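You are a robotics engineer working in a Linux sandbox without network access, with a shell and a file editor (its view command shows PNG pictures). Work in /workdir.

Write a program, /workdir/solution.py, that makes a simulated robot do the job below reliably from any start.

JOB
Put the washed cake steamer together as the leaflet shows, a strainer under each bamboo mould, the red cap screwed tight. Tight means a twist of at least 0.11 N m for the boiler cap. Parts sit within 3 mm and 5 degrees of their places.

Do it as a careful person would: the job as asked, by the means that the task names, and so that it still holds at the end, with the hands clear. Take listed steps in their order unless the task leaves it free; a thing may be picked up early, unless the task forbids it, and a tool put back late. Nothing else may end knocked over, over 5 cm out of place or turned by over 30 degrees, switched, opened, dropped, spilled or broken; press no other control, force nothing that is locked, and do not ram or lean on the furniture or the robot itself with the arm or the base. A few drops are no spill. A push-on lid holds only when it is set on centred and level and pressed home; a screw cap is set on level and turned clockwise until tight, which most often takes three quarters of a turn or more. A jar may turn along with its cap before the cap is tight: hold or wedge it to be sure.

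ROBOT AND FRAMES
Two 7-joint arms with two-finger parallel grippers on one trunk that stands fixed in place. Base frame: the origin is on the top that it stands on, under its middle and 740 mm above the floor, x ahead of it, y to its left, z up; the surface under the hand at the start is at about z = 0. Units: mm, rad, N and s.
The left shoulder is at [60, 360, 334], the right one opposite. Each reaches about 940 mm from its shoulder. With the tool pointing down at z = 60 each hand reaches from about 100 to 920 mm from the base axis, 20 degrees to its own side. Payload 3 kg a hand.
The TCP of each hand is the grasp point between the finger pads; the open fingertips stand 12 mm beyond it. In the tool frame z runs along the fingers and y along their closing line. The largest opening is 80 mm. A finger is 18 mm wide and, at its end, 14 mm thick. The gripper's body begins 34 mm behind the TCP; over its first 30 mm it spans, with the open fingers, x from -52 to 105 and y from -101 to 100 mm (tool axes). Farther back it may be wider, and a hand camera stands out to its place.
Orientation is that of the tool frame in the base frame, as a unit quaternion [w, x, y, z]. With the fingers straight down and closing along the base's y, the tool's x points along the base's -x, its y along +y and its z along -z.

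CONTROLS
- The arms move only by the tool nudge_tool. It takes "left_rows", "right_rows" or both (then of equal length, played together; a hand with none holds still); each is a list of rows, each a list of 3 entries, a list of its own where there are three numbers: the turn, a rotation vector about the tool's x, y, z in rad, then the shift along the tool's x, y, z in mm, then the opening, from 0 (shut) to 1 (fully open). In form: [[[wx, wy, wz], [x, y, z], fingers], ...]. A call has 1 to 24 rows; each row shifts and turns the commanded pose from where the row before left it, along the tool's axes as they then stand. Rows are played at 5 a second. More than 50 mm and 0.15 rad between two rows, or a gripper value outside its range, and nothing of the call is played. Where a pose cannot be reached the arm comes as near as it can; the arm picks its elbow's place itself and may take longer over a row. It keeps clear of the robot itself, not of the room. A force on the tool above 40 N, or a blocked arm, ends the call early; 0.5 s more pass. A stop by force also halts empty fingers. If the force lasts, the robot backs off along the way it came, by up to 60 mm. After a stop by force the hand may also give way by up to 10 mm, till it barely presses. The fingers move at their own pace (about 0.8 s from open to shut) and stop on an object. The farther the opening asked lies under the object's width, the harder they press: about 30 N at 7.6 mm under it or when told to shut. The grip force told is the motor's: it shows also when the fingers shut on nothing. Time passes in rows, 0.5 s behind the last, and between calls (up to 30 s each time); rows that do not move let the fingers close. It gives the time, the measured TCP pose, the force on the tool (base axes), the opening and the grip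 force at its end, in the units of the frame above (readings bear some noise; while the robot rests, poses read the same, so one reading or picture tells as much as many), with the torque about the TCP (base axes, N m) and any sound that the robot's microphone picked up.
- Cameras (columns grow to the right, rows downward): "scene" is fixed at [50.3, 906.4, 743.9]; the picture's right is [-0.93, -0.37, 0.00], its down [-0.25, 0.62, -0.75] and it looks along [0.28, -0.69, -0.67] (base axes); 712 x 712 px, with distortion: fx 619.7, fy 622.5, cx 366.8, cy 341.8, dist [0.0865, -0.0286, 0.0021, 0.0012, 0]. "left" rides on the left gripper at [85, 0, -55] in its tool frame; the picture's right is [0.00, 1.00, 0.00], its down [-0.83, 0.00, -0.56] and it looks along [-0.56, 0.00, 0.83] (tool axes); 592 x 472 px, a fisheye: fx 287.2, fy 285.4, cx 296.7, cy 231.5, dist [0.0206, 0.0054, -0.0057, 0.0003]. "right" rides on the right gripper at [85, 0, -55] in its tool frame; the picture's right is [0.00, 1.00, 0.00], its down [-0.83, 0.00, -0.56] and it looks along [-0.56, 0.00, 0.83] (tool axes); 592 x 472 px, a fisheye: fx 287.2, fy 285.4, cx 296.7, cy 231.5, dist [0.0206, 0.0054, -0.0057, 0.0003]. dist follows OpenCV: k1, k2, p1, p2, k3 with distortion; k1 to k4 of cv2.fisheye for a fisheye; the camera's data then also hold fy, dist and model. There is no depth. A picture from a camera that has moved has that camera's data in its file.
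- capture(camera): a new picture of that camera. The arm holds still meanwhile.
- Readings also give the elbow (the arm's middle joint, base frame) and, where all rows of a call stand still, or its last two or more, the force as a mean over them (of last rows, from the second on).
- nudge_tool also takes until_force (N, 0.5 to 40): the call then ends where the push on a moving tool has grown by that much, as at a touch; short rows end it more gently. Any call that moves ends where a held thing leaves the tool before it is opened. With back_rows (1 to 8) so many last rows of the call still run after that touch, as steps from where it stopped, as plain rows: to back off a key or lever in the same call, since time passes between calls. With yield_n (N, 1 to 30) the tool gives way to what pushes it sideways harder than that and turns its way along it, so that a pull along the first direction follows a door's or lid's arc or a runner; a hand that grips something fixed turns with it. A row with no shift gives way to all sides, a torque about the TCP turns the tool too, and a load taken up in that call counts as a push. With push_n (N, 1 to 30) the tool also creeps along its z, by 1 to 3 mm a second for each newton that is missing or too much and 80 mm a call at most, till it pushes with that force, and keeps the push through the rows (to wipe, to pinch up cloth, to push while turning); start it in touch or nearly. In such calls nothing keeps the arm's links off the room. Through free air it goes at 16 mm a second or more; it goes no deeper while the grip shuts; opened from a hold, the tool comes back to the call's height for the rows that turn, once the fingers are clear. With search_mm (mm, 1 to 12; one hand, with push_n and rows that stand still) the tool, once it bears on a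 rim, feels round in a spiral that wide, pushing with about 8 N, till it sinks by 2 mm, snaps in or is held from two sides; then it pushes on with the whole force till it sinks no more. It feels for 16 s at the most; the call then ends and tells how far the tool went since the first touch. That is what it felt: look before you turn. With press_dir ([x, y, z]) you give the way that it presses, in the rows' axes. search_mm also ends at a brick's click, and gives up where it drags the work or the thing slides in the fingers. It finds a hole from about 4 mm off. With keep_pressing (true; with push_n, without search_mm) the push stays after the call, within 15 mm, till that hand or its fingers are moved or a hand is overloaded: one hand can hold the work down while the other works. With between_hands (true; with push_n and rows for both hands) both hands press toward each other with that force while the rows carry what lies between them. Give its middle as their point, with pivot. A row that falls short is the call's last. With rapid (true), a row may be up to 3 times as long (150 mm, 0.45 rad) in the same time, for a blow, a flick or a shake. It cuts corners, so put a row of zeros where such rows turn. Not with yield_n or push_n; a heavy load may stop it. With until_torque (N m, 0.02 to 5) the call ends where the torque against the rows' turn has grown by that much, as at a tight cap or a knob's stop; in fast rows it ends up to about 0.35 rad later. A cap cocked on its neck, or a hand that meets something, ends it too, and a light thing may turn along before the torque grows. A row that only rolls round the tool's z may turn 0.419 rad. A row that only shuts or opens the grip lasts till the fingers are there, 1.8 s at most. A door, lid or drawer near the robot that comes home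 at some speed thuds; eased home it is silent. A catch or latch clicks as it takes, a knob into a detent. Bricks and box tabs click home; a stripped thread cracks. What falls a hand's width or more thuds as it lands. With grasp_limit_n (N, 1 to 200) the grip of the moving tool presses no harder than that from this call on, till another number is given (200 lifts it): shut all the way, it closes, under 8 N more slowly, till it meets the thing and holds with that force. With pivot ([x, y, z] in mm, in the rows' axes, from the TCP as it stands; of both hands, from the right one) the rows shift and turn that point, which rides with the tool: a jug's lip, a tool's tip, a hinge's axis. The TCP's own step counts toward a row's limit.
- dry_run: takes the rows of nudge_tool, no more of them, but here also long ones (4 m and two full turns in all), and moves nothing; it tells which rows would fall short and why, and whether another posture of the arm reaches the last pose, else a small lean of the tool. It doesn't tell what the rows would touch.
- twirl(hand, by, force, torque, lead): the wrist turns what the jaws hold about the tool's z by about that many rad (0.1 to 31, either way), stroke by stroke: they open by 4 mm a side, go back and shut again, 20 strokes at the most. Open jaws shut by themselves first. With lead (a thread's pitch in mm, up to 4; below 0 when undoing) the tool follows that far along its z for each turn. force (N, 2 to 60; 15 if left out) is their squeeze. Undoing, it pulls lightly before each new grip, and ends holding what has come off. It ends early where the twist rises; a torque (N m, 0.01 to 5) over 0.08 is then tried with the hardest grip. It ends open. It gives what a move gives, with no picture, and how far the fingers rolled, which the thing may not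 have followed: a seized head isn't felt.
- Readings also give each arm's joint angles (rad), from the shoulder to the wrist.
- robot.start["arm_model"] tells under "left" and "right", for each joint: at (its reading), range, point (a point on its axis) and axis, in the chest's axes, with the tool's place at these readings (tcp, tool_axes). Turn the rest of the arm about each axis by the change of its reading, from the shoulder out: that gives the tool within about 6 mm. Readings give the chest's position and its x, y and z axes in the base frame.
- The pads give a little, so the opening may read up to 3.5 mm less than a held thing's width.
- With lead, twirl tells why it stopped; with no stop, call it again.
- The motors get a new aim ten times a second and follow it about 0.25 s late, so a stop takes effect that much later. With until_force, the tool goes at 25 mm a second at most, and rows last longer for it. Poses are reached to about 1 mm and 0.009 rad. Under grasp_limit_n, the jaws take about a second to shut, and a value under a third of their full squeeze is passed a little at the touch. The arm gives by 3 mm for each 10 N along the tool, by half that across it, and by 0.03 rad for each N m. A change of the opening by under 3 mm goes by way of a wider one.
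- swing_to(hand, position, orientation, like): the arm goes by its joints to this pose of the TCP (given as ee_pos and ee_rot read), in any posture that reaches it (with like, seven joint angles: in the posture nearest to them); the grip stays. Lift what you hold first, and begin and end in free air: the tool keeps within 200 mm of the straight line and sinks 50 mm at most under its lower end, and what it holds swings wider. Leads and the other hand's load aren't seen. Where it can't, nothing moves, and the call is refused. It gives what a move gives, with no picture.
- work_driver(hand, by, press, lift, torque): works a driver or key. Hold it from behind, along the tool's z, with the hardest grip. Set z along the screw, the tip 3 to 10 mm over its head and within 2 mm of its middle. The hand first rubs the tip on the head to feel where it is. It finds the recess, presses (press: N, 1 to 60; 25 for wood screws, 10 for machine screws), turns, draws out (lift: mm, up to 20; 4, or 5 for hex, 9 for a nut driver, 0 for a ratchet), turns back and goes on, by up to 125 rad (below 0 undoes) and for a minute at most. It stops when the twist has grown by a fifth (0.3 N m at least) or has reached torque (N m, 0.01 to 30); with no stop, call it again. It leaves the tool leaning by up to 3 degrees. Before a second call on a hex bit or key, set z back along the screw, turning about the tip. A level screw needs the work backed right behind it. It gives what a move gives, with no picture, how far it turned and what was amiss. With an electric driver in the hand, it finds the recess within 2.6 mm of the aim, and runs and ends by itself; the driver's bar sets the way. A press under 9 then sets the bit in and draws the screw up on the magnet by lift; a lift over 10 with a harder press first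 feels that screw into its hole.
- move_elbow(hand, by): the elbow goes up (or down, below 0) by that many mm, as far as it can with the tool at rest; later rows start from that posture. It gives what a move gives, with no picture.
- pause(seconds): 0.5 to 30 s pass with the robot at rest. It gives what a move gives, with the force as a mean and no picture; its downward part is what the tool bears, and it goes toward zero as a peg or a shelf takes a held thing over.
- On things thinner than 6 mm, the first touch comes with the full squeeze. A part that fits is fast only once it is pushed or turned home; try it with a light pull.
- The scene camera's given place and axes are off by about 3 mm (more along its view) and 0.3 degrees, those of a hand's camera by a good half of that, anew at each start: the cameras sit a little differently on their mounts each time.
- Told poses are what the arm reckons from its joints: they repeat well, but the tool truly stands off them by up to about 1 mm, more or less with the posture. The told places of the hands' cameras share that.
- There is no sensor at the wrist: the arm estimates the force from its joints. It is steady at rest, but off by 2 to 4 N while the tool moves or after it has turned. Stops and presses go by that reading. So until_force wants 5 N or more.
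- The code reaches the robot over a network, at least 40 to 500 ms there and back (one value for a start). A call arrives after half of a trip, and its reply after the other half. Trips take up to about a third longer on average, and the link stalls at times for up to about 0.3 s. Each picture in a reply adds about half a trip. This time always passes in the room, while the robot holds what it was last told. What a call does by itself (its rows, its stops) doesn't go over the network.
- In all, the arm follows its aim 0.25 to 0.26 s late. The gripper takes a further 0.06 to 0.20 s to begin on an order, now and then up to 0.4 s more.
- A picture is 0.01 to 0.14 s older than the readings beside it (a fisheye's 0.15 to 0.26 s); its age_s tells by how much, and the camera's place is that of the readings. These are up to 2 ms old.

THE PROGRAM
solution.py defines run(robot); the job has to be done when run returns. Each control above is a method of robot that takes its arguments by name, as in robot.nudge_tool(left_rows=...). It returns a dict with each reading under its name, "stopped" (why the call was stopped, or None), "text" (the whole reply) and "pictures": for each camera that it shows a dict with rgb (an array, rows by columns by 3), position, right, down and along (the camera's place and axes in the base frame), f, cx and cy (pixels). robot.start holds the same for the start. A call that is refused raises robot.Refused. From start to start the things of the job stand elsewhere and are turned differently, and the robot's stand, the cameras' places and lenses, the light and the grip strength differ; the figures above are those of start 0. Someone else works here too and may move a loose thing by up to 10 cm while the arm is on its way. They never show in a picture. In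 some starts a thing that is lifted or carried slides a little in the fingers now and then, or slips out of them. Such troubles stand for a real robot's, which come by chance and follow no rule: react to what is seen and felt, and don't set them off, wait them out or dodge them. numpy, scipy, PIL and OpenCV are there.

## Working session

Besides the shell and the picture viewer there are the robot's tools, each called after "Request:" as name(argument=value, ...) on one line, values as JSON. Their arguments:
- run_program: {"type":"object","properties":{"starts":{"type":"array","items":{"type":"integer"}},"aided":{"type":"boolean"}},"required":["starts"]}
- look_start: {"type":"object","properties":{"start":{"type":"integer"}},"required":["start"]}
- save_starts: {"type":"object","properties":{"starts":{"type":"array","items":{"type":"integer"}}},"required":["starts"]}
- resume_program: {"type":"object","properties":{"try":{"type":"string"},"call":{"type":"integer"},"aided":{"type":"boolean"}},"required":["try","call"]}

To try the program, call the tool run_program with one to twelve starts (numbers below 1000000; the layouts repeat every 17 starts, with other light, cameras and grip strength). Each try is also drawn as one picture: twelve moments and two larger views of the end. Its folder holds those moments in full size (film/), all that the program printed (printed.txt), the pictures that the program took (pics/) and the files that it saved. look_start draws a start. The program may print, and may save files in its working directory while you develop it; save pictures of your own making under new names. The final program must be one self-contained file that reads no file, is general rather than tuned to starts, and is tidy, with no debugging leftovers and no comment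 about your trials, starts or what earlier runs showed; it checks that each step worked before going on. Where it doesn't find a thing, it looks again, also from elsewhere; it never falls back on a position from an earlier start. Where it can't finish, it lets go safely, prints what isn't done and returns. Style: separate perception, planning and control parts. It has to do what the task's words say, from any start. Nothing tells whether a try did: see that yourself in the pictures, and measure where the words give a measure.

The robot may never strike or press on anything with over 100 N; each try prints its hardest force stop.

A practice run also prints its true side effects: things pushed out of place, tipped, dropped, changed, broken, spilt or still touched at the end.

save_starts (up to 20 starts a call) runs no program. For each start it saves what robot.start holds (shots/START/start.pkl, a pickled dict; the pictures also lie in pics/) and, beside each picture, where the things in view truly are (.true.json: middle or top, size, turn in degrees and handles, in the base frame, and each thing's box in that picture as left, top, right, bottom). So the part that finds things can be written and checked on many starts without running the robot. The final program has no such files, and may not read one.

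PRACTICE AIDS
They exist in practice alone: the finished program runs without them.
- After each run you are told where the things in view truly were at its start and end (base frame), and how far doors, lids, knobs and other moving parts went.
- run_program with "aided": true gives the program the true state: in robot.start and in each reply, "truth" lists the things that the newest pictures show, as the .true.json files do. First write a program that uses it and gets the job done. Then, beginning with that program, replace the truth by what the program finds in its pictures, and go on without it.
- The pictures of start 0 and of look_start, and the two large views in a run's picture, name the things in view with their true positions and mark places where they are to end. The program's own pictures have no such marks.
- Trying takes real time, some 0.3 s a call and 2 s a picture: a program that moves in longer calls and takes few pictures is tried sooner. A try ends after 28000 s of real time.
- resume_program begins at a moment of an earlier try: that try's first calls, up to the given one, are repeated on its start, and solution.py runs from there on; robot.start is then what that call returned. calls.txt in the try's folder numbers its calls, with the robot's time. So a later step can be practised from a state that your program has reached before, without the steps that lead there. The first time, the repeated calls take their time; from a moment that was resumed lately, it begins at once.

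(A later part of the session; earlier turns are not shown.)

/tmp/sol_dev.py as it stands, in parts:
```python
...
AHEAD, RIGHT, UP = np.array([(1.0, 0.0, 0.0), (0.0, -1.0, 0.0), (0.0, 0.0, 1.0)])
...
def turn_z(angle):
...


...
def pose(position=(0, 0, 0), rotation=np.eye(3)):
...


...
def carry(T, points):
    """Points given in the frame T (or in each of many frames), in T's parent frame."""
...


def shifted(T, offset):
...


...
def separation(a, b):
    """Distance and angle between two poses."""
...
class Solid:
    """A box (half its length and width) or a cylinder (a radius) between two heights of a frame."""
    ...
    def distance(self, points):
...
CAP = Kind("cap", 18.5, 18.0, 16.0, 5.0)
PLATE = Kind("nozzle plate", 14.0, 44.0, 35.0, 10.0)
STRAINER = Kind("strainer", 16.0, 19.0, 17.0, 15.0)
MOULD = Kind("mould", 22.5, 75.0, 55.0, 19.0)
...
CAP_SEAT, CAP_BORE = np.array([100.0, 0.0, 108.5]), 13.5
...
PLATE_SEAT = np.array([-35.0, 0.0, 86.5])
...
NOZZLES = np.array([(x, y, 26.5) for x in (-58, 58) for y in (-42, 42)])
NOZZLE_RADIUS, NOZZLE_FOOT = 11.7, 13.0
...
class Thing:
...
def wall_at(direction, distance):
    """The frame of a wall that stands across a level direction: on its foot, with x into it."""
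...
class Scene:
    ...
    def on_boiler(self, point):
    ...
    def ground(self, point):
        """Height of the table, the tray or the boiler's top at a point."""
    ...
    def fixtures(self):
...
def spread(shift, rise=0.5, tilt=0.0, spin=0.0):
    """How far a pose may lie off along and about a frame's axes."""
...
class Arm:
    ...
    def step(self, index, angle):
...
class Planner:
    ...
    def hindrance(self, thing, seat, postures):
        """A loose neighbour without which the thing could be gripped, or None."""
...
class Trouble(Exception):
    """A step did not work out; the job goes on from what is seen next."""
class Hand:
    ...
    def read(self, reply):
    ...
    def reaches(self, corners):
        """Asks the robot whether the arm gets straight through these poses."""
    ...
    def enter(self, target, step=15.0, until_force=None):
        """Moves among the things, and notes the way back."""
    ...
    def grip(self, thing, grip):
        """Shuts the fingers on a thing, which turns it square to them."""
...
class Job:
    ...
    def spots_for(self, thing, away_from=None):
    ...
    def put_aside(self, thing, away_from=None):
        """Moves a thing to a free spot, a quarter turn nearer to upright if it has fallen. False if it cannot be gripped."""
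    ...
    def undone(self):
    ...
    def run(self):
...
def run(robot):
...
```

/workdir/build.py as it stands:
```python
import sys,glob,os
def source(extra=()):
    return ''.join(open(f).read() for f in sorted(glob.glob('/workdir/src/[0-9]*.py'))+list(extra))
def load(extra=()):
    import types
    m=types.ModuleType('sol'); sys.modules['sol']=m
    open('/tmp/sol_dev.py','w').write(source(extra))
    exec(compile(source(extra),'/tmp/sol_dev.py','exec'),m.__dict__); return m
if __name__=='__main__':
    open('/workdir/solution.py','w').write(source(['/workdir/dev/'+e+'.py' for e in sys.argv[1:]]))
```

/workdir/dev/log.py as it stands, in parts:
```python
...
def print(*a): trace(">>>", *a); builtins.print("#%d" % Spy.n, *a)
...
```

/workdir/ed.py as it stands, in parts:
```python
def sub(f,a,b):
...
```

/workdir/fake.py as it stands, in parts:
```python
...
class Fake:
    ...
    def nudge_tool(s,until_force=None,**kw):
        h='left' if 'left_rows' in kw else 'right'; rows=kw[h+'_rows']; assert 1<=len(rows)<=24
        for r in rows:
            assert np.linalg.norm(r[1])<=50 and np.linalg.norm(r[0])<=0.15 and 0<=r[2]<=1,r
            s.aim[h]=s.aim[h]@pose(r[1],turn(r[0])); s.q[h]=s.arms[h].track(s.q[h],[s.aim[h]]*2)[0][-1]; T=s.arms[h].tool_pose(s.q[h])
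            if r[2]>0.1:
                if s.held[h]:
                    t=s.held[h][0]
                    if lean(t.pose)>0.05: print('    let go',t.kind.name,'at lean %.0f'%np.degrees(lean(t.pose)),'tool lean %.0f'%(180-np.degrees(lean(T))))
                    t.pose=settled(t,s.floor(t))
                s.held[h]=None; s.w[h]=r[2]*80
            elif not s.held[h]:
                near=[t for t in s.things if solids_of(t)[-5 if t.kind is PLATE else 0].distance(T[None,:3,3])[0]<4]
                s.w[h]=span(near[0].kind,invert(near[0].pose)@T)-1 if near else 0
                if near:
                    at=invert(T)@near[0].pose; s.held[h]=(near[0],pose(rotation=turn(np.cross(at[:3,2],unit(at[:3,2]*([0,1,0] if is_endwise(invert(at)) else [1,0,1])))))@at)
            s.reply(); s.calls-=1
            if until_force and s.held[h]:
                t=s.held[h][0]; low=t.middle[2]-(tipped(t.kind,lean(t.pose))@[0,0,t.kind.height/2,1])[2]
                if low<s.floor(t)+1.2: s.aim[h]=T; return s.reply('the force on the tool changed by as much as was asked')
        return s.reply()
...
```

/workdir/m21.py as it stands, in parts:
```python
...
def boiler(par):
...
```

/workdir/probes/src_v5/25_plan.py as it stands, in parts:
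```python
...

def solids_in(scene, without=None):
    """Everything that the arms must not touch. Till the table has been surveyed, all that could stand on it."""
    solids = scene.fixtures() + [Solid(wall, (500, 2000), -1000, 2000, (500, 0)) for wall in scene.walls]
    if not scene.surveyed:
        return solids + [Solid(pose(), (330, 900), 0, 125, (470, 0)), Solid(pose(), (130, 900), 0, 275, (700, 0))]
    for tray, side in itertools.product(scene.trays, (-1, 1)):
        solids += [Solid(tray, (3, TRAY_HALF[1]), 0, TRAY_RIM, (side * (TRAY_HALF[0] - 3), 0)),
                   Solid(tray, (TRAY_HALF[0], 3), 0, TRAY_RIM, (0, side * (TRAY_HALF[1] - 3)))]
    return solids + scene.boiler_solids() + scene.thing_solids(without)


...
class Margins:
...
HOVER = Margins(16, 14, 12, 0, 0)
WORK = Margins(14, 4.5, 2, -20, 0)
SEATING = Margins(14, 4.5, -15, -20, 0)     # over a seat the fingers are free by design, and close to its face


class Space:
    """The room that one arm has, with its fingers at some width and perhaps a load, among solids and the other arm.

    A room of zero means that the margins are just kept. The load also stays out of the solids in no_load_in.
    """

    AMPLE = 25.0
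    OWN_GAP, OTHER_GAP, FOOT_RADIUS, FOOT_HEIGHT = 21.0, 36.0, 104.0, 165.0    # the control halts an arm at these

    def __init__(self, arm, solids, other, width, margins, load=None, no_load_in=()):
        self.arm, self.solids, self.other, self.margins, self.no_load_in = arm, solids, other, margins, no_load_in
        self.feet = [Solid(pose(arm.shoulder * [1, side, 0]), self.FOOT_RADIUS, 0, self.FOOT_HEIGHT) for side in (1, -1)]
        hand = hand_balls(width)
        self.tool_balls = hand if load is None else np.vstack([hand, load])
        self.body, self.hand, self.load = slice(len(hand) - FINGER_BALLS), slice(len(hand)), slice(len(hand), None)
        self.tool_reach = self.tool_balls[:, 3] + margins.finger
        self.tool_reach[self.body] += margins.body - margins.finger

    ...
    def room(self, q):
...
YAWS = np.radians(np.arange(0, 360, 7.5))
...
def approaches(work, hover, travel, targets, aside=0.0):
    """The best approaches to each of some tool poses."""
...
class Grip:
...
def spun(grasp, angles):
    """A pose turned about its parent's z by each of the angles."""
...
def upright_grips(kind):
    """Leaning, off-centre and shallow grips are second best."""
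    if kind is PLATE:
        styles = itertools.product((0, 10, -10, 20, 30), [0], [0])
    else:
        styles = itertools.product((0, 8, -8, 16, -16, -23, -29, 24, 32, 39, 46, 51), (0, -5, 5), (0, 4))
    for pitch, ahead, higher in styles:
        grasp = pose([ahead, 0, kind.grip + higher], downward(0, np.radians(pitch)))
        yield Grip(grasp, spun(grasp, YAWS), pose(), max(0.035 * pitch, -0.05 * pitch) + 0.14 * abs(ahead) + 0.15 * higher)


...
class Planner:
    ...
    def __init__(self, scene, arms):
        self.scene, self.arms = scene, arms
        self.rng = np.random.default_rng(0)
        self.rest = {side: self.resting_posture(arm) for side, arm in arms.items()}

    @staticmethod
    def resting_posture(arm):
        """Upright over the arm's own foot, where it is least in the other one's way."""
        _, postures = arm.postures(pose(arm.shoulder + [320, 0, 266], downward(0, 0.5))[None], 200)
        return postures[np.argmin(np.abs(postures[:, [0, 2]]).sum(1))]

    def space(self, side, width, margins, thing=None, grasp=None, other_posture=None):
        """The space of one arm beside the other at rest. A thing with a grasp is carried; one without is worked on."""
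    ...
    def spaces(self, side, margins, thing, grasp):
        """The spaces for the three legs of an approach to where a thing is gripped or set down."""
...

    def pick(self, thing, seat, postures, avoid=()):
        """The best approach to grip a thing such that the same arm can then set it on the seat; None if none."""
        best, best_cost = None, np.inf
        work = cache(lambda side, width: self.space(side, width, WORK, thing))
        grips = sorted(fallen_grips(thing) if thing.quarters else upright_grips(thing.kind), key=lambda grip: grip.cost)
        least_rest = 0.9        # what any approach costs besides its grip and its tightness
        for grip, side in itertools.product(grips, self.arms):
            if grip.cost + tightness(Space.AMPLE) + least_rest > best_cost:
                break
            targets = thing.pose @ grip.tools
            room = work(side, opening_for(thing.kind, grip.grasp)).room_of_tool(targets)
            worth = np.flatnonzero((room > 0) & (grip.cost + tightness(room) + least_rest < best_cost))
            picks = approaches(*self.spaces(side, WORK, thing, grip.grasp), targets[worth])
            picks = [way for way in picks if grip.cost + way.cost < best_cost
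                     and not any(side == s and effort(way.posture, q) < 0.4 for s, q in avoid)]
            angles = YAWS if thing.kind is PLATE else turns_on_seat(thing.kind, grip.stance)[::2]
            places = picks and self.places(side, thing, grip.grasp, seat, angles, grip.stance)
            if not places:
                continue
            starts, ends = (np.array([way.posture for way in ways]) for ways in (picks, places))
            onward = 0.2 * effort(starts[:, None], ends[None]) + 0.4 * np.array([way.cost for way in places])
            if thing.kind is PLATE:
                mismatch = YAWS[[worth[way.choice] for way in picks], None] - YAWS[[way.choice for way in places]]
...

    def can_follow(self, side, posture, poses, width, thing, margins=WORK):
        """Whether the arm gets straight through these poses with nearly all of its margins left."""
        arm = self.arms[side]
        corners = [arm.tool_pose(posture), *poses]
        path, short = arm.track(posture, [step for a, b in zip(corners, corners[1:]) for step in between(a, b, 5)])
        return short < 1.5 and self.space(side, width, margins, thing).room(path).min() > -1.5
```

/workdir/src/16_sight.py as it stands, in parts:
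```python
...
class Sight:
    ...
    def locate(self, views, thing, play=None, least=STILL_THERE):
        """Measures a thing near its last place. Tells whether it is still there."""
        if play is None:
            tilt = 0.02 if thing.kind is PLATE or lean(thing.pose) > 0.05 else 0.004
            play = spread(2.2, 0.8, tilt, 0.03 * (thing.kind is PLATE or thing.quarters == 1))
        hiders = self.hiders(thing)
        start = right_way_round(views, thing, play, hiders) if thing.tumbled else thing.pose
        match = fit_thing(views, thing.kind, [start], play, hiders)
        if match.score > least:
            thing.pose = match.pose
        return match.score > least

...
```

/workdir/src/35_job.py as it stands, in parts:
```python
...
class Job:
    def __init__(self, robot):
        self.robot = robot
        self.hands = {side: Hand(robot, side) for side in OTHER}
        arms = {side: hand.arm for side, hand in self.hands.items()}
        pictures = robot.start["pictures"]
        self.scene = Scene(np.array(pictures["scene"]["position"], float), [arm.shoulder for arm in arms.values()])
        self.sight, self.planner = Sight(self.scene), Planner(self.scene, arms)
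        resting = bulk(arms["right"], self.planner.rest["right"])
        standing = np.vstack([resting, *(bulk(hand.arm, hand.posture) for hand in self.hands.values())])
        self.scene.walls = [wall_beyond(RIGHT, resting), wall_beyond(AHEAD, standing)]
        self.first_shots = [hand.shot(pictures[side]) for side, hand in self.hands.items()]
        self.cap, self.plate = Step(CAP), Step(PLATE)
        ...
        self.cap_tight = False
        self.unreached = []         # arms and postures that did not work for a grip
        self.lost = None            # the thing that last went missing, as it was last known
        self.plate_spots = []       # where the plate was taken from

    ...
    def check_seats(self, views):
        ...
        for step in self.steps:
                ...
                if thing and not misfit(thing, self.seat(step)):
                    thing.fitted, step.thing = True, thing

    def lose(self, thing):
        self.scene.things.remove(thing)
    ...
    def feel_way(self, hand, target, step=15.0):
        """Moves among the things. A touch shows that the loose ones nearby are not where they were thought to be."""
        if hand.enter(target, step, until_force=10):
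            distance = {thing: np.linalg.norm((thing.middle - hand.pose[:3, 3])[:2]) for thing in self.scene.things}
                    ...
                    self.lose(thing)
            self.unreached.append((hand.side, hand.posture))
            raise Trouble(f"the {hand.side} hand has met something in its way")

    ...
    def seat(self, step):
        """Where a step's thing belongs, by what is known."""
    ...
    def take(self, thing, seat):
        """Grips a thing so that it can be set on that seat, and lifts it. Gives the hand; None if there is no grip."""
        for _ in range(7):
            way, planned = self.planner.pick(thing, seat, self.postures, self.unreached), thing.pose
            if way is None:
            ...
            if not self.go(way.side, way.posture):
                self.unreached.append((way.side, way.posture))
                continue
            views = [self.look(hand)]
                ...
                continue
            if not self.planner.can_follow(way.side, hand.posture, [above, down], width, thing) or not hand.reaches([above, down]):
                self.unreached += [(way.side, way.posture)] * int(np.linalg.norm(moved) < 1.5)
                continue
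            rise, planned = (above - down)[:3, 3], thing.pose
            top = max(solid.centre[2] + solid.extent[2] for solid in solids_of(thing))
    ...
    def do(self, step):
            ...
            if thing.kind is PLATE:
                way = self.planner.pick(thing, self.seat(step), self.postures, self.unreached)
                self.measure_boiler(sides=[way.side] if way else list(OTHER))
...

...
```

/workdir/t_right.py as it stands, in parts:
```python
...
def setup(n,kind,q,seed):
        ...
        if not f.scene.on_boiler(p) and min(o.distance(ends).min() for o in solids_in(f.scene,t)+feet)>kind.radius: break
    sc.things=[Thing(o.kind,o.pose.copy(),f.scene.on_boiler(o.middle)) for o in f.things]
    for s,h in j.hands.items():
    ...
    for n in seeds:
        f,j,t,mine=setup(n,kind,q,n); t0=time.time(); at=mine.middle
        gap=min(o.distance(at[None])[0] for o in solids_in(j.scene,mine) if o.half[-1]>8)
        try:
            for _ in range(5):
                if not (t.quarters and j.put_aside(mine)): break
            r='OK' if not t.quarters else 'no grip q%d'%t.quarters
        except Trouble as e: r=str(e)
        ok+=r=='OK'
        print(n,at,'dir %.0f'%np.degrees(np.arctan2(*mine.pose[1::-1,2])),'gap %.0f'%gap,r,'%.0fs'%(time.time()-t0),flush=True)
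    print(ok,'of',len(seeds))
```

```bash
cd /workdir; cp -r src probes/src_v5b; cat > e1.py <<'EOF'
from ed import *
sub('25_plan.py','''    solids = scene.fixtures() + [Solid(wall, (500, 2000), -1000, 2000, (500, 0)) for wall in scene.walls]
''','''    walls = [*scene.walls, wall_at(-AHEAD, ROOM_BEHIND)]
    solids = scene.fixtures() + [Solid(wall, (500, 2000), -1000, 2000, (500, 0)) for wall in walls]
    solids.append(Solid(pose(), (300, 40), 0, 2000, (-420, 0)))       # no arm passes behind the stand
''')
sub('25_plan.py','''def solids_in(scene, without=None):''','''ROOM_BEHIND = 400.0     # the cameras do not look there, so the arms go no farther back


def solids_in(scene, without=None):''')
sub('25_plan.py','''WORK = Margins(14, 4.5, 2, -20, 0)
''','''WORK = Margins(14, 4.5, 2, -20, 0)
CRAMPED = Margins(9, 2, 0.3, -20, 0)        # for a thing that cannot be gripped otherwise
''')
sub('25_plan.py','''    OWN_GAP, OTHER_GAP, FOOT_RADIUS, FOOT_HEIGHT = 21.0, 36.0, 104.0, 165.0    # the control halts an arm at these
''','''    OWN_GAP, OTHER_GAP = 21.0, 36.0                                   # the control halts an arm at these gaps
    FOOT = ((104, 0, 165), ((95, 80), 0, 125, (-95, 0)))              # and at these solids round each arm's foot
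''')
sub('25_plan.py','''        self.feet = [Solid(pose(arm.shoulder * [1, side, 0]), self.FOOT_RADIUS, 0, self.FOOT_HEIGHT) for side in (1, -1)]
''','''        self.feet = [Solid(pose(arm.shoulder * [1, side, 0]), *part) for side in (1, -1) for part in self.FOOT]
''')
sub('25_plan.py','''(0, -5, 5), (0, 4))''','''(0, -5, 5), (0, 4, 7))''')
sub('25_plan.py','''        yield Grip(grasp, spun(grasp, YAWS), pose(), max(0.035 * pitch, -0.05 * pitch) + 0.14 * abs(ahead) + 0.15 * higher)
''','''        cost = max(0.035 * pitch, -0.05 * pitch) + 0.14 * abs(ahead) + 0.04 * higher ** 2
        yield Grip(grasp, spun(grasp, YAWS), pose(), cost)
''')
sub('25_plan.py','''        self.rest = {side: self.resting_posture(arm) for side, arm in arms.items()}
''','''        self.rest = {side: self.resting_posture(arm) for side, arm in arms.items()}
        self.start_afresh()

    def start_afresh(self, margins=WORK):
        self.margins = margins      # those for gripping
        self.avoid = []             # arms and postures that have not worked for a grip
''')
sub('25_plan.py','''    def pick(self, thing, seat, postures, avoid=()):''','''    def pick(self, thing, seat, postures):''')
sub('25_plan.py','''self.space(side, width, WORK, thing))''','''self.space(side, width, self.margins, thing))''')
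sub('25_plan.py','''approaches(*self.spaces(side, WORK, thing, grip.grasp)''','''approaches(*self.spaces(side, self.margins, thing, grip.grasp)''')
sub('25_plan.py','''for s, q in avoid)]''','''for s, q in self.avoid)]''')
sub('25_plan.py','''poses, width, thing, margins=WORK):''','''poses, width, thing):''')
sub('25_plan.py','''self.space(side, width, margins, thing).room(path).min() > -1.5''','''self.space(side, width, self.margins, thing).room(path).min() > -1.5''')
f='35_job.py'
sub(f,'''        self.unreached = []         # arms and postures that did not work for a grip
''','')
sub(f,'''        """Moves among the things. A touch shows that the loose ones nearby are not where they were thought to be."""
        if hand.enter(target, step, until_force=10):''','''        """Moves among the things. An early touch shows that the loose ones nearby are not where they seemed to be."""
        if hand.enter(target, step, until_force=10) and separation(hand.pose, target)[0] > 3:''')
sub(f,'''            self.unreached.append((hand.side, hand.posture))
''','''            self.planner.avoid.append((hand.side, hand.posture))
''')
sub(f,'''        for _ in range(7):
            way, planned = self.planner.pick(thing, seat, self.postures, self.unreached), thing.pose''','''        planner = self.planner
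        for _ in range(7):
            way, planned = planner.pick(thing, seat, self.postures), thing.pose''')
sub(f,'''                self.unreached.append((way.side, way.posture))
''','''                planner.avoid.append((way.side, way.posture))
''')
sub(f,'''            if not self.planner.can_follow(way.side, hand.posture, [above, down], width, thing) or not hand.reaches([above, down]):
                self.unreached += [(way.side, way.posture)] * int(np.linalg.norm(moved) < 1.5)
                continue
''','''            if not planner.can_follow(way.side, hand.posture, [above, down], width, thing):
                planner.avoid += [(way.side, way.posture)] * int(np.linalg.norm(moved) < 1.5)
                continue
            if not hand.reaches([above, down]):
                planner.avoid.append((way.side, way.posture))
                planner.margins = replace(planner.margins, robot=planner.margins.robot + 4)
                continue
''')
sub(f,'''        thing.fitted, step.thing = True, thing
        self.unreached = []
''','''        thing.fitted, step.thing = True, thing
        self.planner.start_afresh()
''')
sub(f,'''self.planner.pick(thing, self.seat(step), self.postures, self.unreached)''','''self.planner.pick(thing, self.seat(step), self.postures)''')
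sub(f,'''        self.unreached = []
        raise Trouble(f"no way to grip''','''        self.planner.start_afresh(CRAMPED)
        raise Trouble(f"no way to grip''')
EOF
python3 e1.py; grep -n unreached src/* dev/* t_right.py fake.py; export OMP_NUM_THREADS=1 OPENBLAS_NUM_THREADS=1; python3 layouts.py
```

```text
0 B (335,25_) L (653,35_ y-94) P (415,401 y-165) C (178,-85_) 
   S (195,354) (222,593_) (363,208) M (486,-223) (348,-402) (273,-397) (246,-196) 
   T (355,-295_ y-90) | hands [558.5, 43.2, 360.7] [392.8, -398.6, 285.1] scene [ 50. 906. 744.] [-0.1, -0.0, 334.1] [60.0, 360.0, 0.0]
1 B (335,25_) L (670,46_ y-87) P (406,365 y-72) C (485,-55_) 
   S (205,404) (166,125_) (139,21_) (491,137_) M (242,-303) (389,-435) (489,72_) (305,-414) 
   T (348,-306_ y-89) | hands [665.6, 44.7, 305.4] [417.6, -309.5, 353.1] scene [ -31.  -13. 1079.] [0.2, 0.1, 333.8] [60.0, 360.0, 0.0]
2 B (335,-75_) L (670,-87_ y-91) P (409,249 y177) C (201,-175_) 
   S (228,209) (149,-24_) (154,35_) M (447,-533) (385,-438) (144,-100_) (238,-417) 
   T (339,-406_ y-87) | hands [482.0, -49.5, 378.3] [329.4, -426.1, 326.2] scene [115. 666. 772.] [-0.1, -0.1, 334.0] [60.0, 360.0, 0.0]
3 B (335,25_) L (645,72_ y-89) P (348,392 y173) C (407,-422) 
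   S (180,117_) (268,285) (450,228) (280,560_) M (346,-200) (493,-387) (169,-43_) (303,-345) 
   T (355,-295_ y-90) | hands [483.7, 41.6, 375.2] [437.2, -426.3, 347.3] scene [ -65.  -70. 1171.] [-0.0, -0.0, 333.9] [60.0, 360.0, 0.0]
4 B (335,25_) L (638,30_ y-89) P (376,348 y-171) C (327,-268) 
   S (300,206) (216,349) (175,413) (189,-57_) M (282,-437) (395,-383) (379,-177) (199,-234) 
   T (326,-307_ y-93) | hands [570.7, 5.4, 280.7] [331.8, -353.9, 363.7] scene [ -36.  -62. 1100.] [-0.1, 0.0, 334.0] [60.0, 360.0, 0.0]
5 B (335,25_) L (670,45_ y-91) P (411,352 y-90) C (309,-319) 
   S (189,464) (203,368) (212,262) (154,6_) M (475,4_) (467,-412) (323,-228) (204,-257) 
   T (323,-320_ y-94) | hands [670.2, 151.4, 272.7] [454.4, -363.2, 330.8] scene [150. 856. 667.] [-0.1, 0.1, 333.9] [60.0, 360.0, 0.0]
6 B (335,25_) L (657,-24_ y-85) P (420,345 y-90) C (202,-247) 
   S (316,552_) (152,115_) (196,372) (282,397) M (491,-33_) (275,-355) (460,-269) (384,-382) 
   T (355,-295_ y-90) | hands [564.2, 24.2, 283.0] [481.1, -358.2, 339.4] scene [-98.   8. 892.] [0.1, 0.1, 333.9] [60.0, 360.0, 0.0]
7 B (335,-175_) L (660,-149_ y-94) P (420,145 y-90) C (470,-240_) 
   S (115,143_) (297,136) (217,46) (506,-107_) M (311,-509) (445,-417) (139,-165_) (416,-642) 
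   T (341,-527_ y-89) (355,145_ y-90) | hands [591.0, -28.9, 282.3] [404.3, -448.4, 371.9] scene [-156.  229.  962.] [0.1, -0.1, 333.9] [60.0, 360.0, 0.0]
8 B (335,25_) L (662,18_ y-91) P (420,345 y-90) C (254,-203) 
   S (308,426) (255,338) (486,84_) M (479,-293) (483,-414) (323,-311) (319,-416) 
   T (337,-300_ y-94) | hands [484.7, -9.3, 346.0] [373.6, -417.0, 329.4] scene [ 38. 816. 575.] [0.1, 0.1, 333.9] [60.0, 360.0, 0.0]
9 B (335,-75_) L (660,-96_ y-94) P (420,245 y-90) C (160,-113_) 
   S (240,110) (95,-17_) (499,-98_) (176,-32_) M (210,-279) (473,-425) (474,-174_) (332,-485) 
   T (328,-405_ y-89) | hands [586.7, -47.1, 280.1] [438.1, -511.4, 370.7] scene [ -51.   -9. 1078.] [-0.1, -0.0, 334.0] [60.0, 360.0, 0.0]
10 B (335,25_) L (651,2_ y-91) P (418,309 y179) C (246,-409) 
   S (129,180_) (413,427) (240,261) M (232,-191) (451,-422) (496,-63_) (199,-273) 
   T (337,-302_ y-95) | hands [566.6, 14.7, 323.3] [432.0, -380.5, 332.0] scene [   8.  -33. 1144.] [-0.1, -0.0, 334.0] [60.0, 360.0, 0.0]
11 B (335,-175_) L (661,-166_ y-94) P (412,140 y-91) C (353,-644) 
   S (344,3) (244,350_) (117,-173_) (226,186) M (404,-442) (433,-640) (248,-446) (196,-564) 
   T (340,-526_ y-94) (347,141_ y-91) | hands [558.8, -77.4, 328.7] [451.9, -489.5, 344.8] scene [ -20.   64. 1140.] [-0.2, -0.0, 334.1] [60.0, 360.0, 0.0]
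12 B (335,-175_) L (655,-159_ y-94) P (412,193 y-7) C (194,-451) 
   S (128,155_) (423,66) (203,-193_) (124,-104_) M (427,-385) (410,-515) (333,-386) (219,-365) 
   T (335,-497_ y-90) | hands [551.1, -96.5, 346.6] [402.0, -458.7, 341.9] scene [198. 604. 702.] [-0.1, -0.1, 334.0] [60.0, 360.0, 0.0]
13 B (335,-175_) L (658,-176_ y-91) P (403,180 y109) C (150,-99_) 
   S (232,359_) (494,28) (217,-105_) (317,11) M (392,-588) (476,-290_) (258,-441) (211,-580) 
   T (319,-517_ y-98) (355,145_ y-90) | hands [483.4, -47.9, 360.7] [371.8, -559.6, 300.4] scene [-869. 2211. 1323.] [-0.1, 0.0, 333.9] [60.0, 360.0, 0.0]
14 B (335,25_) L (659,42_ y-86) P (414,369 y-74) C (422,-407) 
   S (226,442) (214,384) (195,242) M (497,-193) (236,-370) (406,-275) (497,-407) 
   T (347,-291_ y-91) | hands [539.0, -9.6, 278.4] [373.9, -308.6, 321.9] scene [-116.  -69. 1135.] [0.1, 0.0, 334.0] [60.0, 360.0, 0.0]
15 B (335,25_) L (658,62_ y-87) P (410,337 y-90) C (204,-275) 
   S (241,225) (278,360) (221,401) (156,130_) M (482,32_) (318,-371) (390,-210) (478,-271) 
   T (345,337_ y-90) (350,-288_ y-90) | hands [591.0, 165.9, 294.2] [561.8, -393.8, 376.2] scene [  63. -112. 1109.] [0.1, -0.2, 333.8] [60.0, 360.0, 0.0]
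16 B (335,-175_) L (675,-201_ y-89) P (420,145 y-90) C (136,-489_) 
   S (386,282) (176,-233_) (121,245_) (171,-143_) M (189,-555) (463,-467) (480,-292_) (375,-572) 
   T (356,-516_ y-102) (355,145_ y-90) | hands [557.8, -45.8, 340.8] [453.2, -478.3, 367.4] scene [ -27.  -30. 1126.] [0.0, 0.0, 334.0] [60.0, 360.0, 0.0]
```

```bash
cd /workdir; cat > t_mc.py <<'EOF'
"""Whole job on the kinematic fake with the small things placed anew."""
import sys; argv=sys.argv; sys.argv=['x']
from fake import *
np.set_printoptions(precision=0,suppress=True,linewidth=200)
def scatter(n,far=None):
    f=Fake(n%17,0,n); rng=np.random.default_rng(n); by=f.boiler[1,3]
    small=[t for t in f.things if t.kind is not PLATE]; old={t:t.pose[:2,3].copy() for t in small}
    feet=[Solid(pose([60,y,0]),100,0,300) for y in (-360,360)]
    for t in small:
        lo,hi={STRAINER:((95,by-130),(510,by+570)),MOULD:((135,by-475),(500,by+50)),CAP:((135,by-470),(490,by-20))}[t.kind]
        for _ in range(5000):
            p=np.append(rng.uniform(lo,hi) if far is None else old[t]+rng.uniform(-far,far,2),8)
            so=solids_in(f.scene,t)
            if min(o.distance(p[None])[0]-(0 if o.half[-1]<8 and not o.round and min(o.half[:2])<4 else 14) for o in so+feet)>t.kind.radius+1:
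                t.pose=pose([p[0],p[1],f.scene.ground(p)]); break
    return f
if __name__=='__main__':
  for n in range(int(argv[1]),int(argv[2])):
    f=scatter(n,float(argv[3]) if len(argv)>3 else None); t0=time.time(); job=Job(f); job.run()
    left=[(t.kind.name,t.middle) for t in f.things if not f.scene.on_boiler(t.middle) and t.kind is [st.kind for st in job.steps if st.thing is None][0]] if job.undone() else ''
    print(n,'done',''.join(str(int(st.thing is not None)) for st in job.steps),'boiler y %.0f'%f.boiler[1,3],left,'calls',f.calls,'%.0fs'%(time.time()-t0),flush=True)
EOF
export OMP_NUM_THREADS=1 OPENBLAS_NUM_THREADS=1; (python3 t_mc.py 0 17 2 > mc_a.txt 2>&1 &) ; timeout 560 python3 t_mc.py 100 130 > mc_b.txt 2>&1; grep -v "put together" mc_a.txt | uniq -c; grep -v "put together" mc_b.txt | uniq -c
```

```text
      1 0 done 1111111111 boiler y 25  calls 200 26s
      1 1 done 1111111111 boiler y 25  calls 209 23s
      1 2 done 1111111111 boiler y -75  calls 202 23s
      1 3 done 1111111111 boiler y 25  calls 199 20s
      1 4 done 1111111111 boiler y 25  calls 199 19s
      1 5 done 1111111111 boiler y 25  calls 197 16s
      1 6 done 1111111111 boiler y 25  calls 195 18s
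      1 7 done 1111111111 boiler y -175  calls 213 18s
      1 8 done 1111111111 boiler y 25  calls 197 16s
      1 9 done 1111111111 boiler y -75  calls 204 17s
      1 10 done 1111111111 boiler y 25  calls 204 15s
      1 11 done 1111111111 boiler y -175  calls 205 23s
      1 12 done 1111111111 boiler y -175  calls 217 20s
      1 13 done 1111111111 boiler y -175  calls 212 26s
      1 14 done 1111111111 boiler y 25  calls 207 22s
      1 15 done 1111111111 boiler y 25  calls 194 14s
      1 16 done 1111111111 boiler y -175  calls 229 29s
      1 100 done 1111111111 boiler y 25  calls 203 19s
      7 Trouble: no way to grip the mould
      1 Not done: mould not fitted
      1 101 done 1111111110 boiler y -175 [('mould', array([ 214., -283.,   38.]))] calls 187 147s
      1 102 done 1111111111 boiler y 25  calls 196 16s
      1 103 done 1111111111 boiler y 25  calls 203 23s
      1 104 done 1111111111 boiler y -75  calls 200 19s
      1 105 done 1111111111 boiler y 25  calls 202 15s
      1 106 done 1111111111 boiler y 25  calls 198 21s
      1 107 done 1111111111 boiler y 25  calls 197 23s
      1 108 done 1111111111 boiler y 25  calls 205 19s
      1 109 done 1111111111 boiler y -175  calls 206 23s
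      1 110 done 1111111111 boiler y 25  calls 206 20s
      1 111 done 1111111111 boiler y -75  calls 201 17s
      1 112 done 1111111111 boiler y 25  calls 206 22s
      1 113 done 1111111111 boiler y -175  calls 233 45s
      1 114 done 1111111111 boiler y -175  calls 213 24s
      1 115 done 1111111111 boiler y -175  calls 220 27s
      1 116 done 1111111111 boiler y 25  calls 207 15s
      1 117 done 1111111111 boiler y 25  calls 205 20s
      1 118 done 1111111111 boiler y -175  calls 207 20s
      1 119 done 1111111111 boiler y 25  calls 200 19s
```

```bash
cd /workdir; export OMP_NUM_THREADS=1 OPENBLAS_NUM_THREADS=1; (timeout 1500 python3 t_mc.py 120 165 > mc_a.txt 2>&1 &) ; cat > t1.py <<'EOF'
from t_mc import *
for n in map(int,argv[1:]):
  f=scatter(n); j=Job(f); sc=j.scene
  sc.boiler,sc.leaflet,sc.trays,sc.walls,sc.surveyed=f.boiler,f.leaflet,f.trays,f.walls,True
  ms=[t for t in f.things if t.kind is MOULD]
  sc.things=[Thing(PLATE,f.boiler@pose(PLATE_SEAT),True),Thing(CAP,f.boiler@pose(CAP_SEAT),True)]+ms
  seat=pose(carry(sc.things[0].pose,[*NOZZLES[0,:2],NOZZLE_FOOT])[0])
  for m in ms:
    for mg in (WORK,CRAMPED):
      j.planner.start_afresh(mg); t0=time.time(); w=j.planner.pick(m,seat,j.postures); print(n,m.middle,w and (w.side,w.cost,w.grip.cost),'%.0fs'%(time.time()-t0))
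      if w: break
EOF
python3 t1.py 101
```

```text
101 [ 490. -532.   42.] ('right', np.float64(1.0491726324161506), 0.0) 1s
101 [ 379. -403.   42.] ('left', np.float64(1.1218493870148154), 0.28) 1s
101 [ 304. -602.   42.] ('right', np.float64(1.2750557326186405), 0.28) 2s
101 [ 214. -283.   38.] None 3s
101 [ 214. -283.   38.] None 3s
```

```bash
cd /workdir; export OMP_NUM_THREADS=1 OPENBLAS_NUM_THREADS=1; python3 - <<'EOF'
from ed import *
sub('16_sight.py','''            play = spread(2.2, 0.8, tilt, 0.03 * (thing.kind is PLATE or thing.quarters == 1))
''','''            lying = thing.quarters == 1
            play = spread(4 if lying else 2.2, 0.8, tilt, 0.03 * (lying or thing.kind is PLATE))
''')
s=open('t_right.py').read()
s=s.replace("""                if not (t.quarters and j.put_aside(mine)): break
""","""                if not t.quarters: break
                if not j.put_aside(mine):
                    if j.planner.margins is CRAMPED: break
                    j.planner.start_afresh(CRAMPED)
""").replace("r='OK' if","r='OK' if").replace("print(n,at,","print(n,at,'by %.0f'%f.boiler[1,3],'C'*(j.planner.margins is CRAMPED),")
open('t_right.py','w').write(s)
EOF
timeout 570 python3 t_right.py m 1 0 40 2>&1 | grep -v "let go"
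```

```text
0 [ 435.  -193.7   26.5] by 25  dir 0 gap 86 OK 1s
1 [ 342.  -214.1   26.5] by 25  dir 0 gap 104 OK 2s
2 [ 170.4 -112.    22.5] by -75  dir 0 gap 85 OK 3s
3 [ 226.  -195.2   26.5] by 25  dir 0 gap 90 OK 2s
4 [ 273.9 -256.4   26.5] by 25  dir 0 gap 56 OK 2s
5 [ 391.5 -279.8   26.5] by 25  dir 0 gap 63 OK 1s
6 [ 472.7 -225.7   26.5] by 25  dir 0 gap 105 OK 1s
7 [ 407.5 -495.7   26.5] by -175  dir 0 gap 65 OK 3s
8 [ 371.8 -250.3   26.5] by 25  dir 0 gap 55 OK 1s
9 [ 442.8 -395.6   26.5] by -75  dir 0 gap 120 OK 1s
10 [512.1 -12.4  22.5] by 25  dir 0 gap 45 OK 2s
11 [ 211.7 -501.7   26.5] by -175  dir 0 gap 44 OK 1s
12 [ 449.1 -470.4   26.5] by -175  dir 0 gap 37 OK 8s
13 [ 478.1 -213.    22.5] by -175  dir 0 gap 63 OK 2s
14 [ 429.8 -340.4   26.5] by 25  dir 0 gap 72 OK 2s
15 [ 480.7 -191.4   26.5] by 25  dir 0 gap 70 OK 1s
16 [ 216.6 -563.3   26.5] by -175  dir 0 gap 136 OK 2s
17 [ 325.9 -273.7   26.5] by 25  dir 0 gap 89 OK 1s
18 [488.6  80.6  22.5] by 25  dir 0 gap 74 OK 1s
19 [ 297.4 -396.2   26.5] by -75  dir 0 gap 75 OK 2s
20 [ 304.1 -224.4   26.5] by 25  dir 0 gap 98 OK 3s
21 [ 411.9 -378.8   26.5] by 25  dir 0 gap 120 OK 1s
22 [ 273.2 -193.9   26.5] by 25  dir 0 gap 71 OK 2s
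23 [ 339.6 -226.8   26.5] by 25  dir -60 gap 105 no grip q1 9s
24 [ 334.4 -451.    26.5] by -175  dir 0 gap 93 OK 3s
25 [ 459.  -367.4   26.5] by 25  dir 0 gap 55 OK 1s
26 [ 459.2 -186.2   22.5] by -75  dir 0 gap 44 OK 1s
27 [ 200.  -235.6   26.5] by 25 C dir 0 gap 32 OK 7s
28 [ 304.5 -444.6   26.5] by -175  dir 0 gap 34 OK 1s
29 [ 408.5 -505.4   26.5] by -175  dir 0 gap 99 OK 1s
30 [ 309.6 -421.9   26.5] by -175  dir 0 gap 112 OK 1s
31 [ 426.8 -403.1   26.5] by 25  dir 0 gap 107 OK 1s
32 [492.3  29.7  22.5] by 25  dir 0 gap 71 OK 4s
33 [ 412.6 -334.2   22.5] by -175  dir 0 gap 24 OK 3s
34 [ 238.7 -325.7   26.5] by 25  dir 0 gap 107 OK 3s
35 [ 349.8 -213.9   26.5] by 25  dir 0 gap 104 OK 2s
36 [ 405.9 -298.7   26.5] by -75  dir 0 gap 89 OK 2s
37 [ 306.8 -270.7   26.5] by 25  dir 0 gap 52 OK 2s
38 [ 408.1 -221.1   26.5] by 25  dir 0 gap 111 OK 1s
39 [ 272.7 -277.3   26.5] by 25  dir 0 gap 48 OK 4s
39 of 40
```

```bash
cd /workdir; export OMP_NUM_THREADS=1 OPENBLAS_NUM_THREADS=1; python3 - <<'EOF'
s=open('t_right.py').read()
s=s.replace("""    sc.things=[Thing(o.kind""","""    if 'ROLL' in os.environ:
        so=solids_in(f.scene,t)+[Solid(pose([60,y,0]),*p) for y in (-360,360) for p in ((75,0,300),((80,98),0,14,(-70,0)))]
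        ax=t.pose[:3,2]; way=np.cross(ax,UP)*rng.choice([-1,1]) if q==1 else turn_z(rng.uniform(0,6.3))[0]
        def gap(T):
            a=np.linspace(0,2*np.pi,24); pts=carry(T,[(kind.radius*np.cos(b),kind.radius*np.sin(b),z) for b in a for z in np.linspace(0,kind.height,5)])
            return min(o.distance(pts).min() for o in so)
        for _ in range(200):
            for T in [shifted(t.pose,2*way)]+[pose(t.middle+1.5*way,turn_z(s))@pose(-t.middle)@t.pose for s in (0.05,-0.05)]*(q==1):
                if gap(T)>0.3 and T[0,3]>-40 and T[1,3]<620: t.pose=T; break
            else: break
    sc.things=[Thing(o.kind""")
s=s.replace("at=mine.middle\n","at=mine.middle; d0=np.degrees(np.arctan2(*mine.pose[1::-1,2]))\n").replace("np.degrees(np.arctan2(*mine.pose[1::-1,2])),'gap","d0,'gap")
s=s.replace("""                if not j.put_aside(mine):
                    if j.planner.margins is CRAMPED: break
                    j.planner.start_afresh(CRAMPED)
""","""                if not j.put_aside(mine):
                    other=j.planner.hindrance(mine,j.spots_for(mine)[0],j.postures)
                    if other and j.put_aside(other,mine): continue
                    if j.planner.margins is CRAMPED: break
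                    j.planner.start_afresh(CRAMPED)
""").replace("range(5)","range(7)")
open('t_right.py','w').write(s)
EOF
ROLL=1 timeout 570 python3 t_right.py m 1 0 40 2>&1 | grep -v "let go"; grep -v "put together" mc_a.txt | grep -v "done 1111111111" | uniq -c; grep -c " done " mc_a.txt
```

```text
0 [ 350.2 -357.    26.5] by 25  dir 164 gap 23 OK 3s
1 [ 381.8 -441.2   26.5] by 25  dir 1 gap 59 OK 15s
2 [91.7 -6.1 22.5] by -75  dir -143 gap 43 OK 3s
3 [ 219.7 -188.    26.5] by 25  dir 44 gap 86 OK 2s
4 [ 328.6 -443.    26.5] by 25 C dir 176 gap 67 no grip q1 15s
5 [ 390.5 -188.8   26.5] by 25  dir -5 gap 56 OK 1s
6 [ 386.8 -182.7   26.5] by 25  dir -117 gap 73 OK 1s
7 [ 405.8 -449.8   26.5] by -175  dir 159 gap 29 OK 1s
8 [ 453.1 -171.8   26.5] by 25  dir -6 gap 73 OK 1s
9 [ 378.7 -468.5   26.5] by -75  dir -47 gap 27 OK 1s
10 [513.1  -8.6  22.5] by 25  dir -15 gap 44 OK 2s
11 [ 208.5 -506.7   26.5] by -175  dir -33 gap 50 OK 1s
12 [ 441.7 -483.4   26.5] by -175  dir 145 gap 22 no grip q1 16s
13 [ 453.1 -303.1   22.5] by -175  dir 179 gap 38 OK 2s
14 [ 442.1 -405.8   26.5] by 25  dir 54 gap 32 OK 3s
15 [ 485.9 -153.2   26.5] by 25  dir 1 gap 83 OK 1s
16 [ 189.2 -553.9   26.5] by -175  dir -103 gap 164 OK 1s
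17 [ 341.2 -432.    26.5] by 25  dir -0 gap 54 OK 11s
18 [515.1 163.4  22.5] by 25  dir -1 gap 54 OK 3s
19 [ 184.3 -417.2   26.5] by -75 C dir -85 gap 179 no grip q1 13s
20 [ 325.4 -158.8   26.5] by 25  dir 179 gap 49 OK 3s
21 [ 481.8 -323.8   26.5] by 25  dir -92 gap 152 OK 1s
22 [ 213.9 -428.5   26.5] by 25 C dir 86 gap 106 no grip q1 12s
23 [ 199.  -274.7   26.5] by 25  dir 89 gap 88 OK 1s
24 [ 307.9 -390.6   26.5] by -175  dir -179 gap 81 OK 3s
25 [ 460.  -444.9   26.5] by 25  dir -2 gap 90 OK 3s
26 [534.4  62.2  22.5] by -75  dir -3 gap 43 OK 3s
27 [ 200.  -235.6   26.5] by 25  dir 109 gap 32 OK 11s
28 [ 296.  -441.5   26.5] by -175  dir 75 gap 26 OK 2s
29 [ 491.7 -584.    26.5] by -175  dir 90 gap 151 OK 1s
30 [ 364.3 -409.8   26.5] by -175  dir -77 gap 100 OK 1s
31 [ 422.2 -407.    26.5] by 25  dir 131 gap 111 OK 1s
32 [545.5   8.   22.5] by 25  dir -86 gap 24 OK 3s
33 [ 412.6 -334.2   22.5] by -175  dir -174 gap 24 OK 3s
34 [ 198.4 -335.4   26.5] by 25  dir 89 gap 125 OK 3s
35 [ 483.6 -405.3   26.5] by 25  dir 38 gap 77 OK 1s
36 [ 492.5 -368.1   26.5] by -75  dir 91 gap 104 OK 1s
37 [ 436.7 -430.5   26.5] by 25  dir -1 gap 104 OK 3s
38 [ 433.  -176.1   26.5] by 25  dir -3 gap 69 OK 1s
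39 [ 227.9 -177.4   26.5] by 25  dir -2 gap 73 OK 2s
36 of 40
      7 Trouble: the fingers shut to 0 mm, which is no cap
      1 Not done: cap not fitted, nozzle plate not fitted, strainer not fitted, strainer not fitted, strainer not fitted, strainer not fitted, mould not fitted, mould not fitted, mould not fitted, mould not fitted, cap not tight
      1 131 done 0000000000 boiler y -175 [('cap', array([ 198., -472.,   13.]))] calls 89 42s
13
```

```bash
cd /workdir; sed -i 's/distance(T\[None,:3,3\])\[0\]<4\]/distance(T[None,:3,3])[0]<8]/' fake.py; pkill -f t_mc.py; grep -v "put together" mc_a.txt | uniq -c | cut -c1-150; python3 build.py log; cp -r src probes/src_v6
```

```text
      1 120 done 1111111111 boiler y 25  calls 206 25s
      1 121 done 1111111111 boiler y -75  calls 209 20s
      1 122 done 1111111111 boiler y 25  calls 203 15s
      1 123 done 1111111111 boiler y 25  calls 194 16s
      1 124 done 1111111111 boiler y 25  calls 203 21s
      1 125 done 1111111111 boiler y 25  calls 197 19s
      1 126 done 1111111111 boiler y -175  calls 203 21s
      1 127 done 1111111111 boiler y 25  calls 207 17s
      1 128 done 1111111111 boiler y -75  calls 200 23s
      1 129 done 1111111111 boiler y 25  calls 197 18s
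      1 130 done 1111111111 boiler y -175  calls 207 24s
      7 Trouble: the fingers shut to 0 mm, which is no cap
      1 Not done: cap not fitted, nozzle plate not fitted, strainer not fitted, strainer not fitted, strainer not fitted, strainer not fitted, mould n
      1 131 done 0000000000 boiler y -175 [('cap', array([ 198., -472.,   13.]))] calls 89 42s
      1 132 done 1111111111 boiler y -175  calls 214 19s
      1 133 done 1111111111 boiler y 25  calls 206 21s
```

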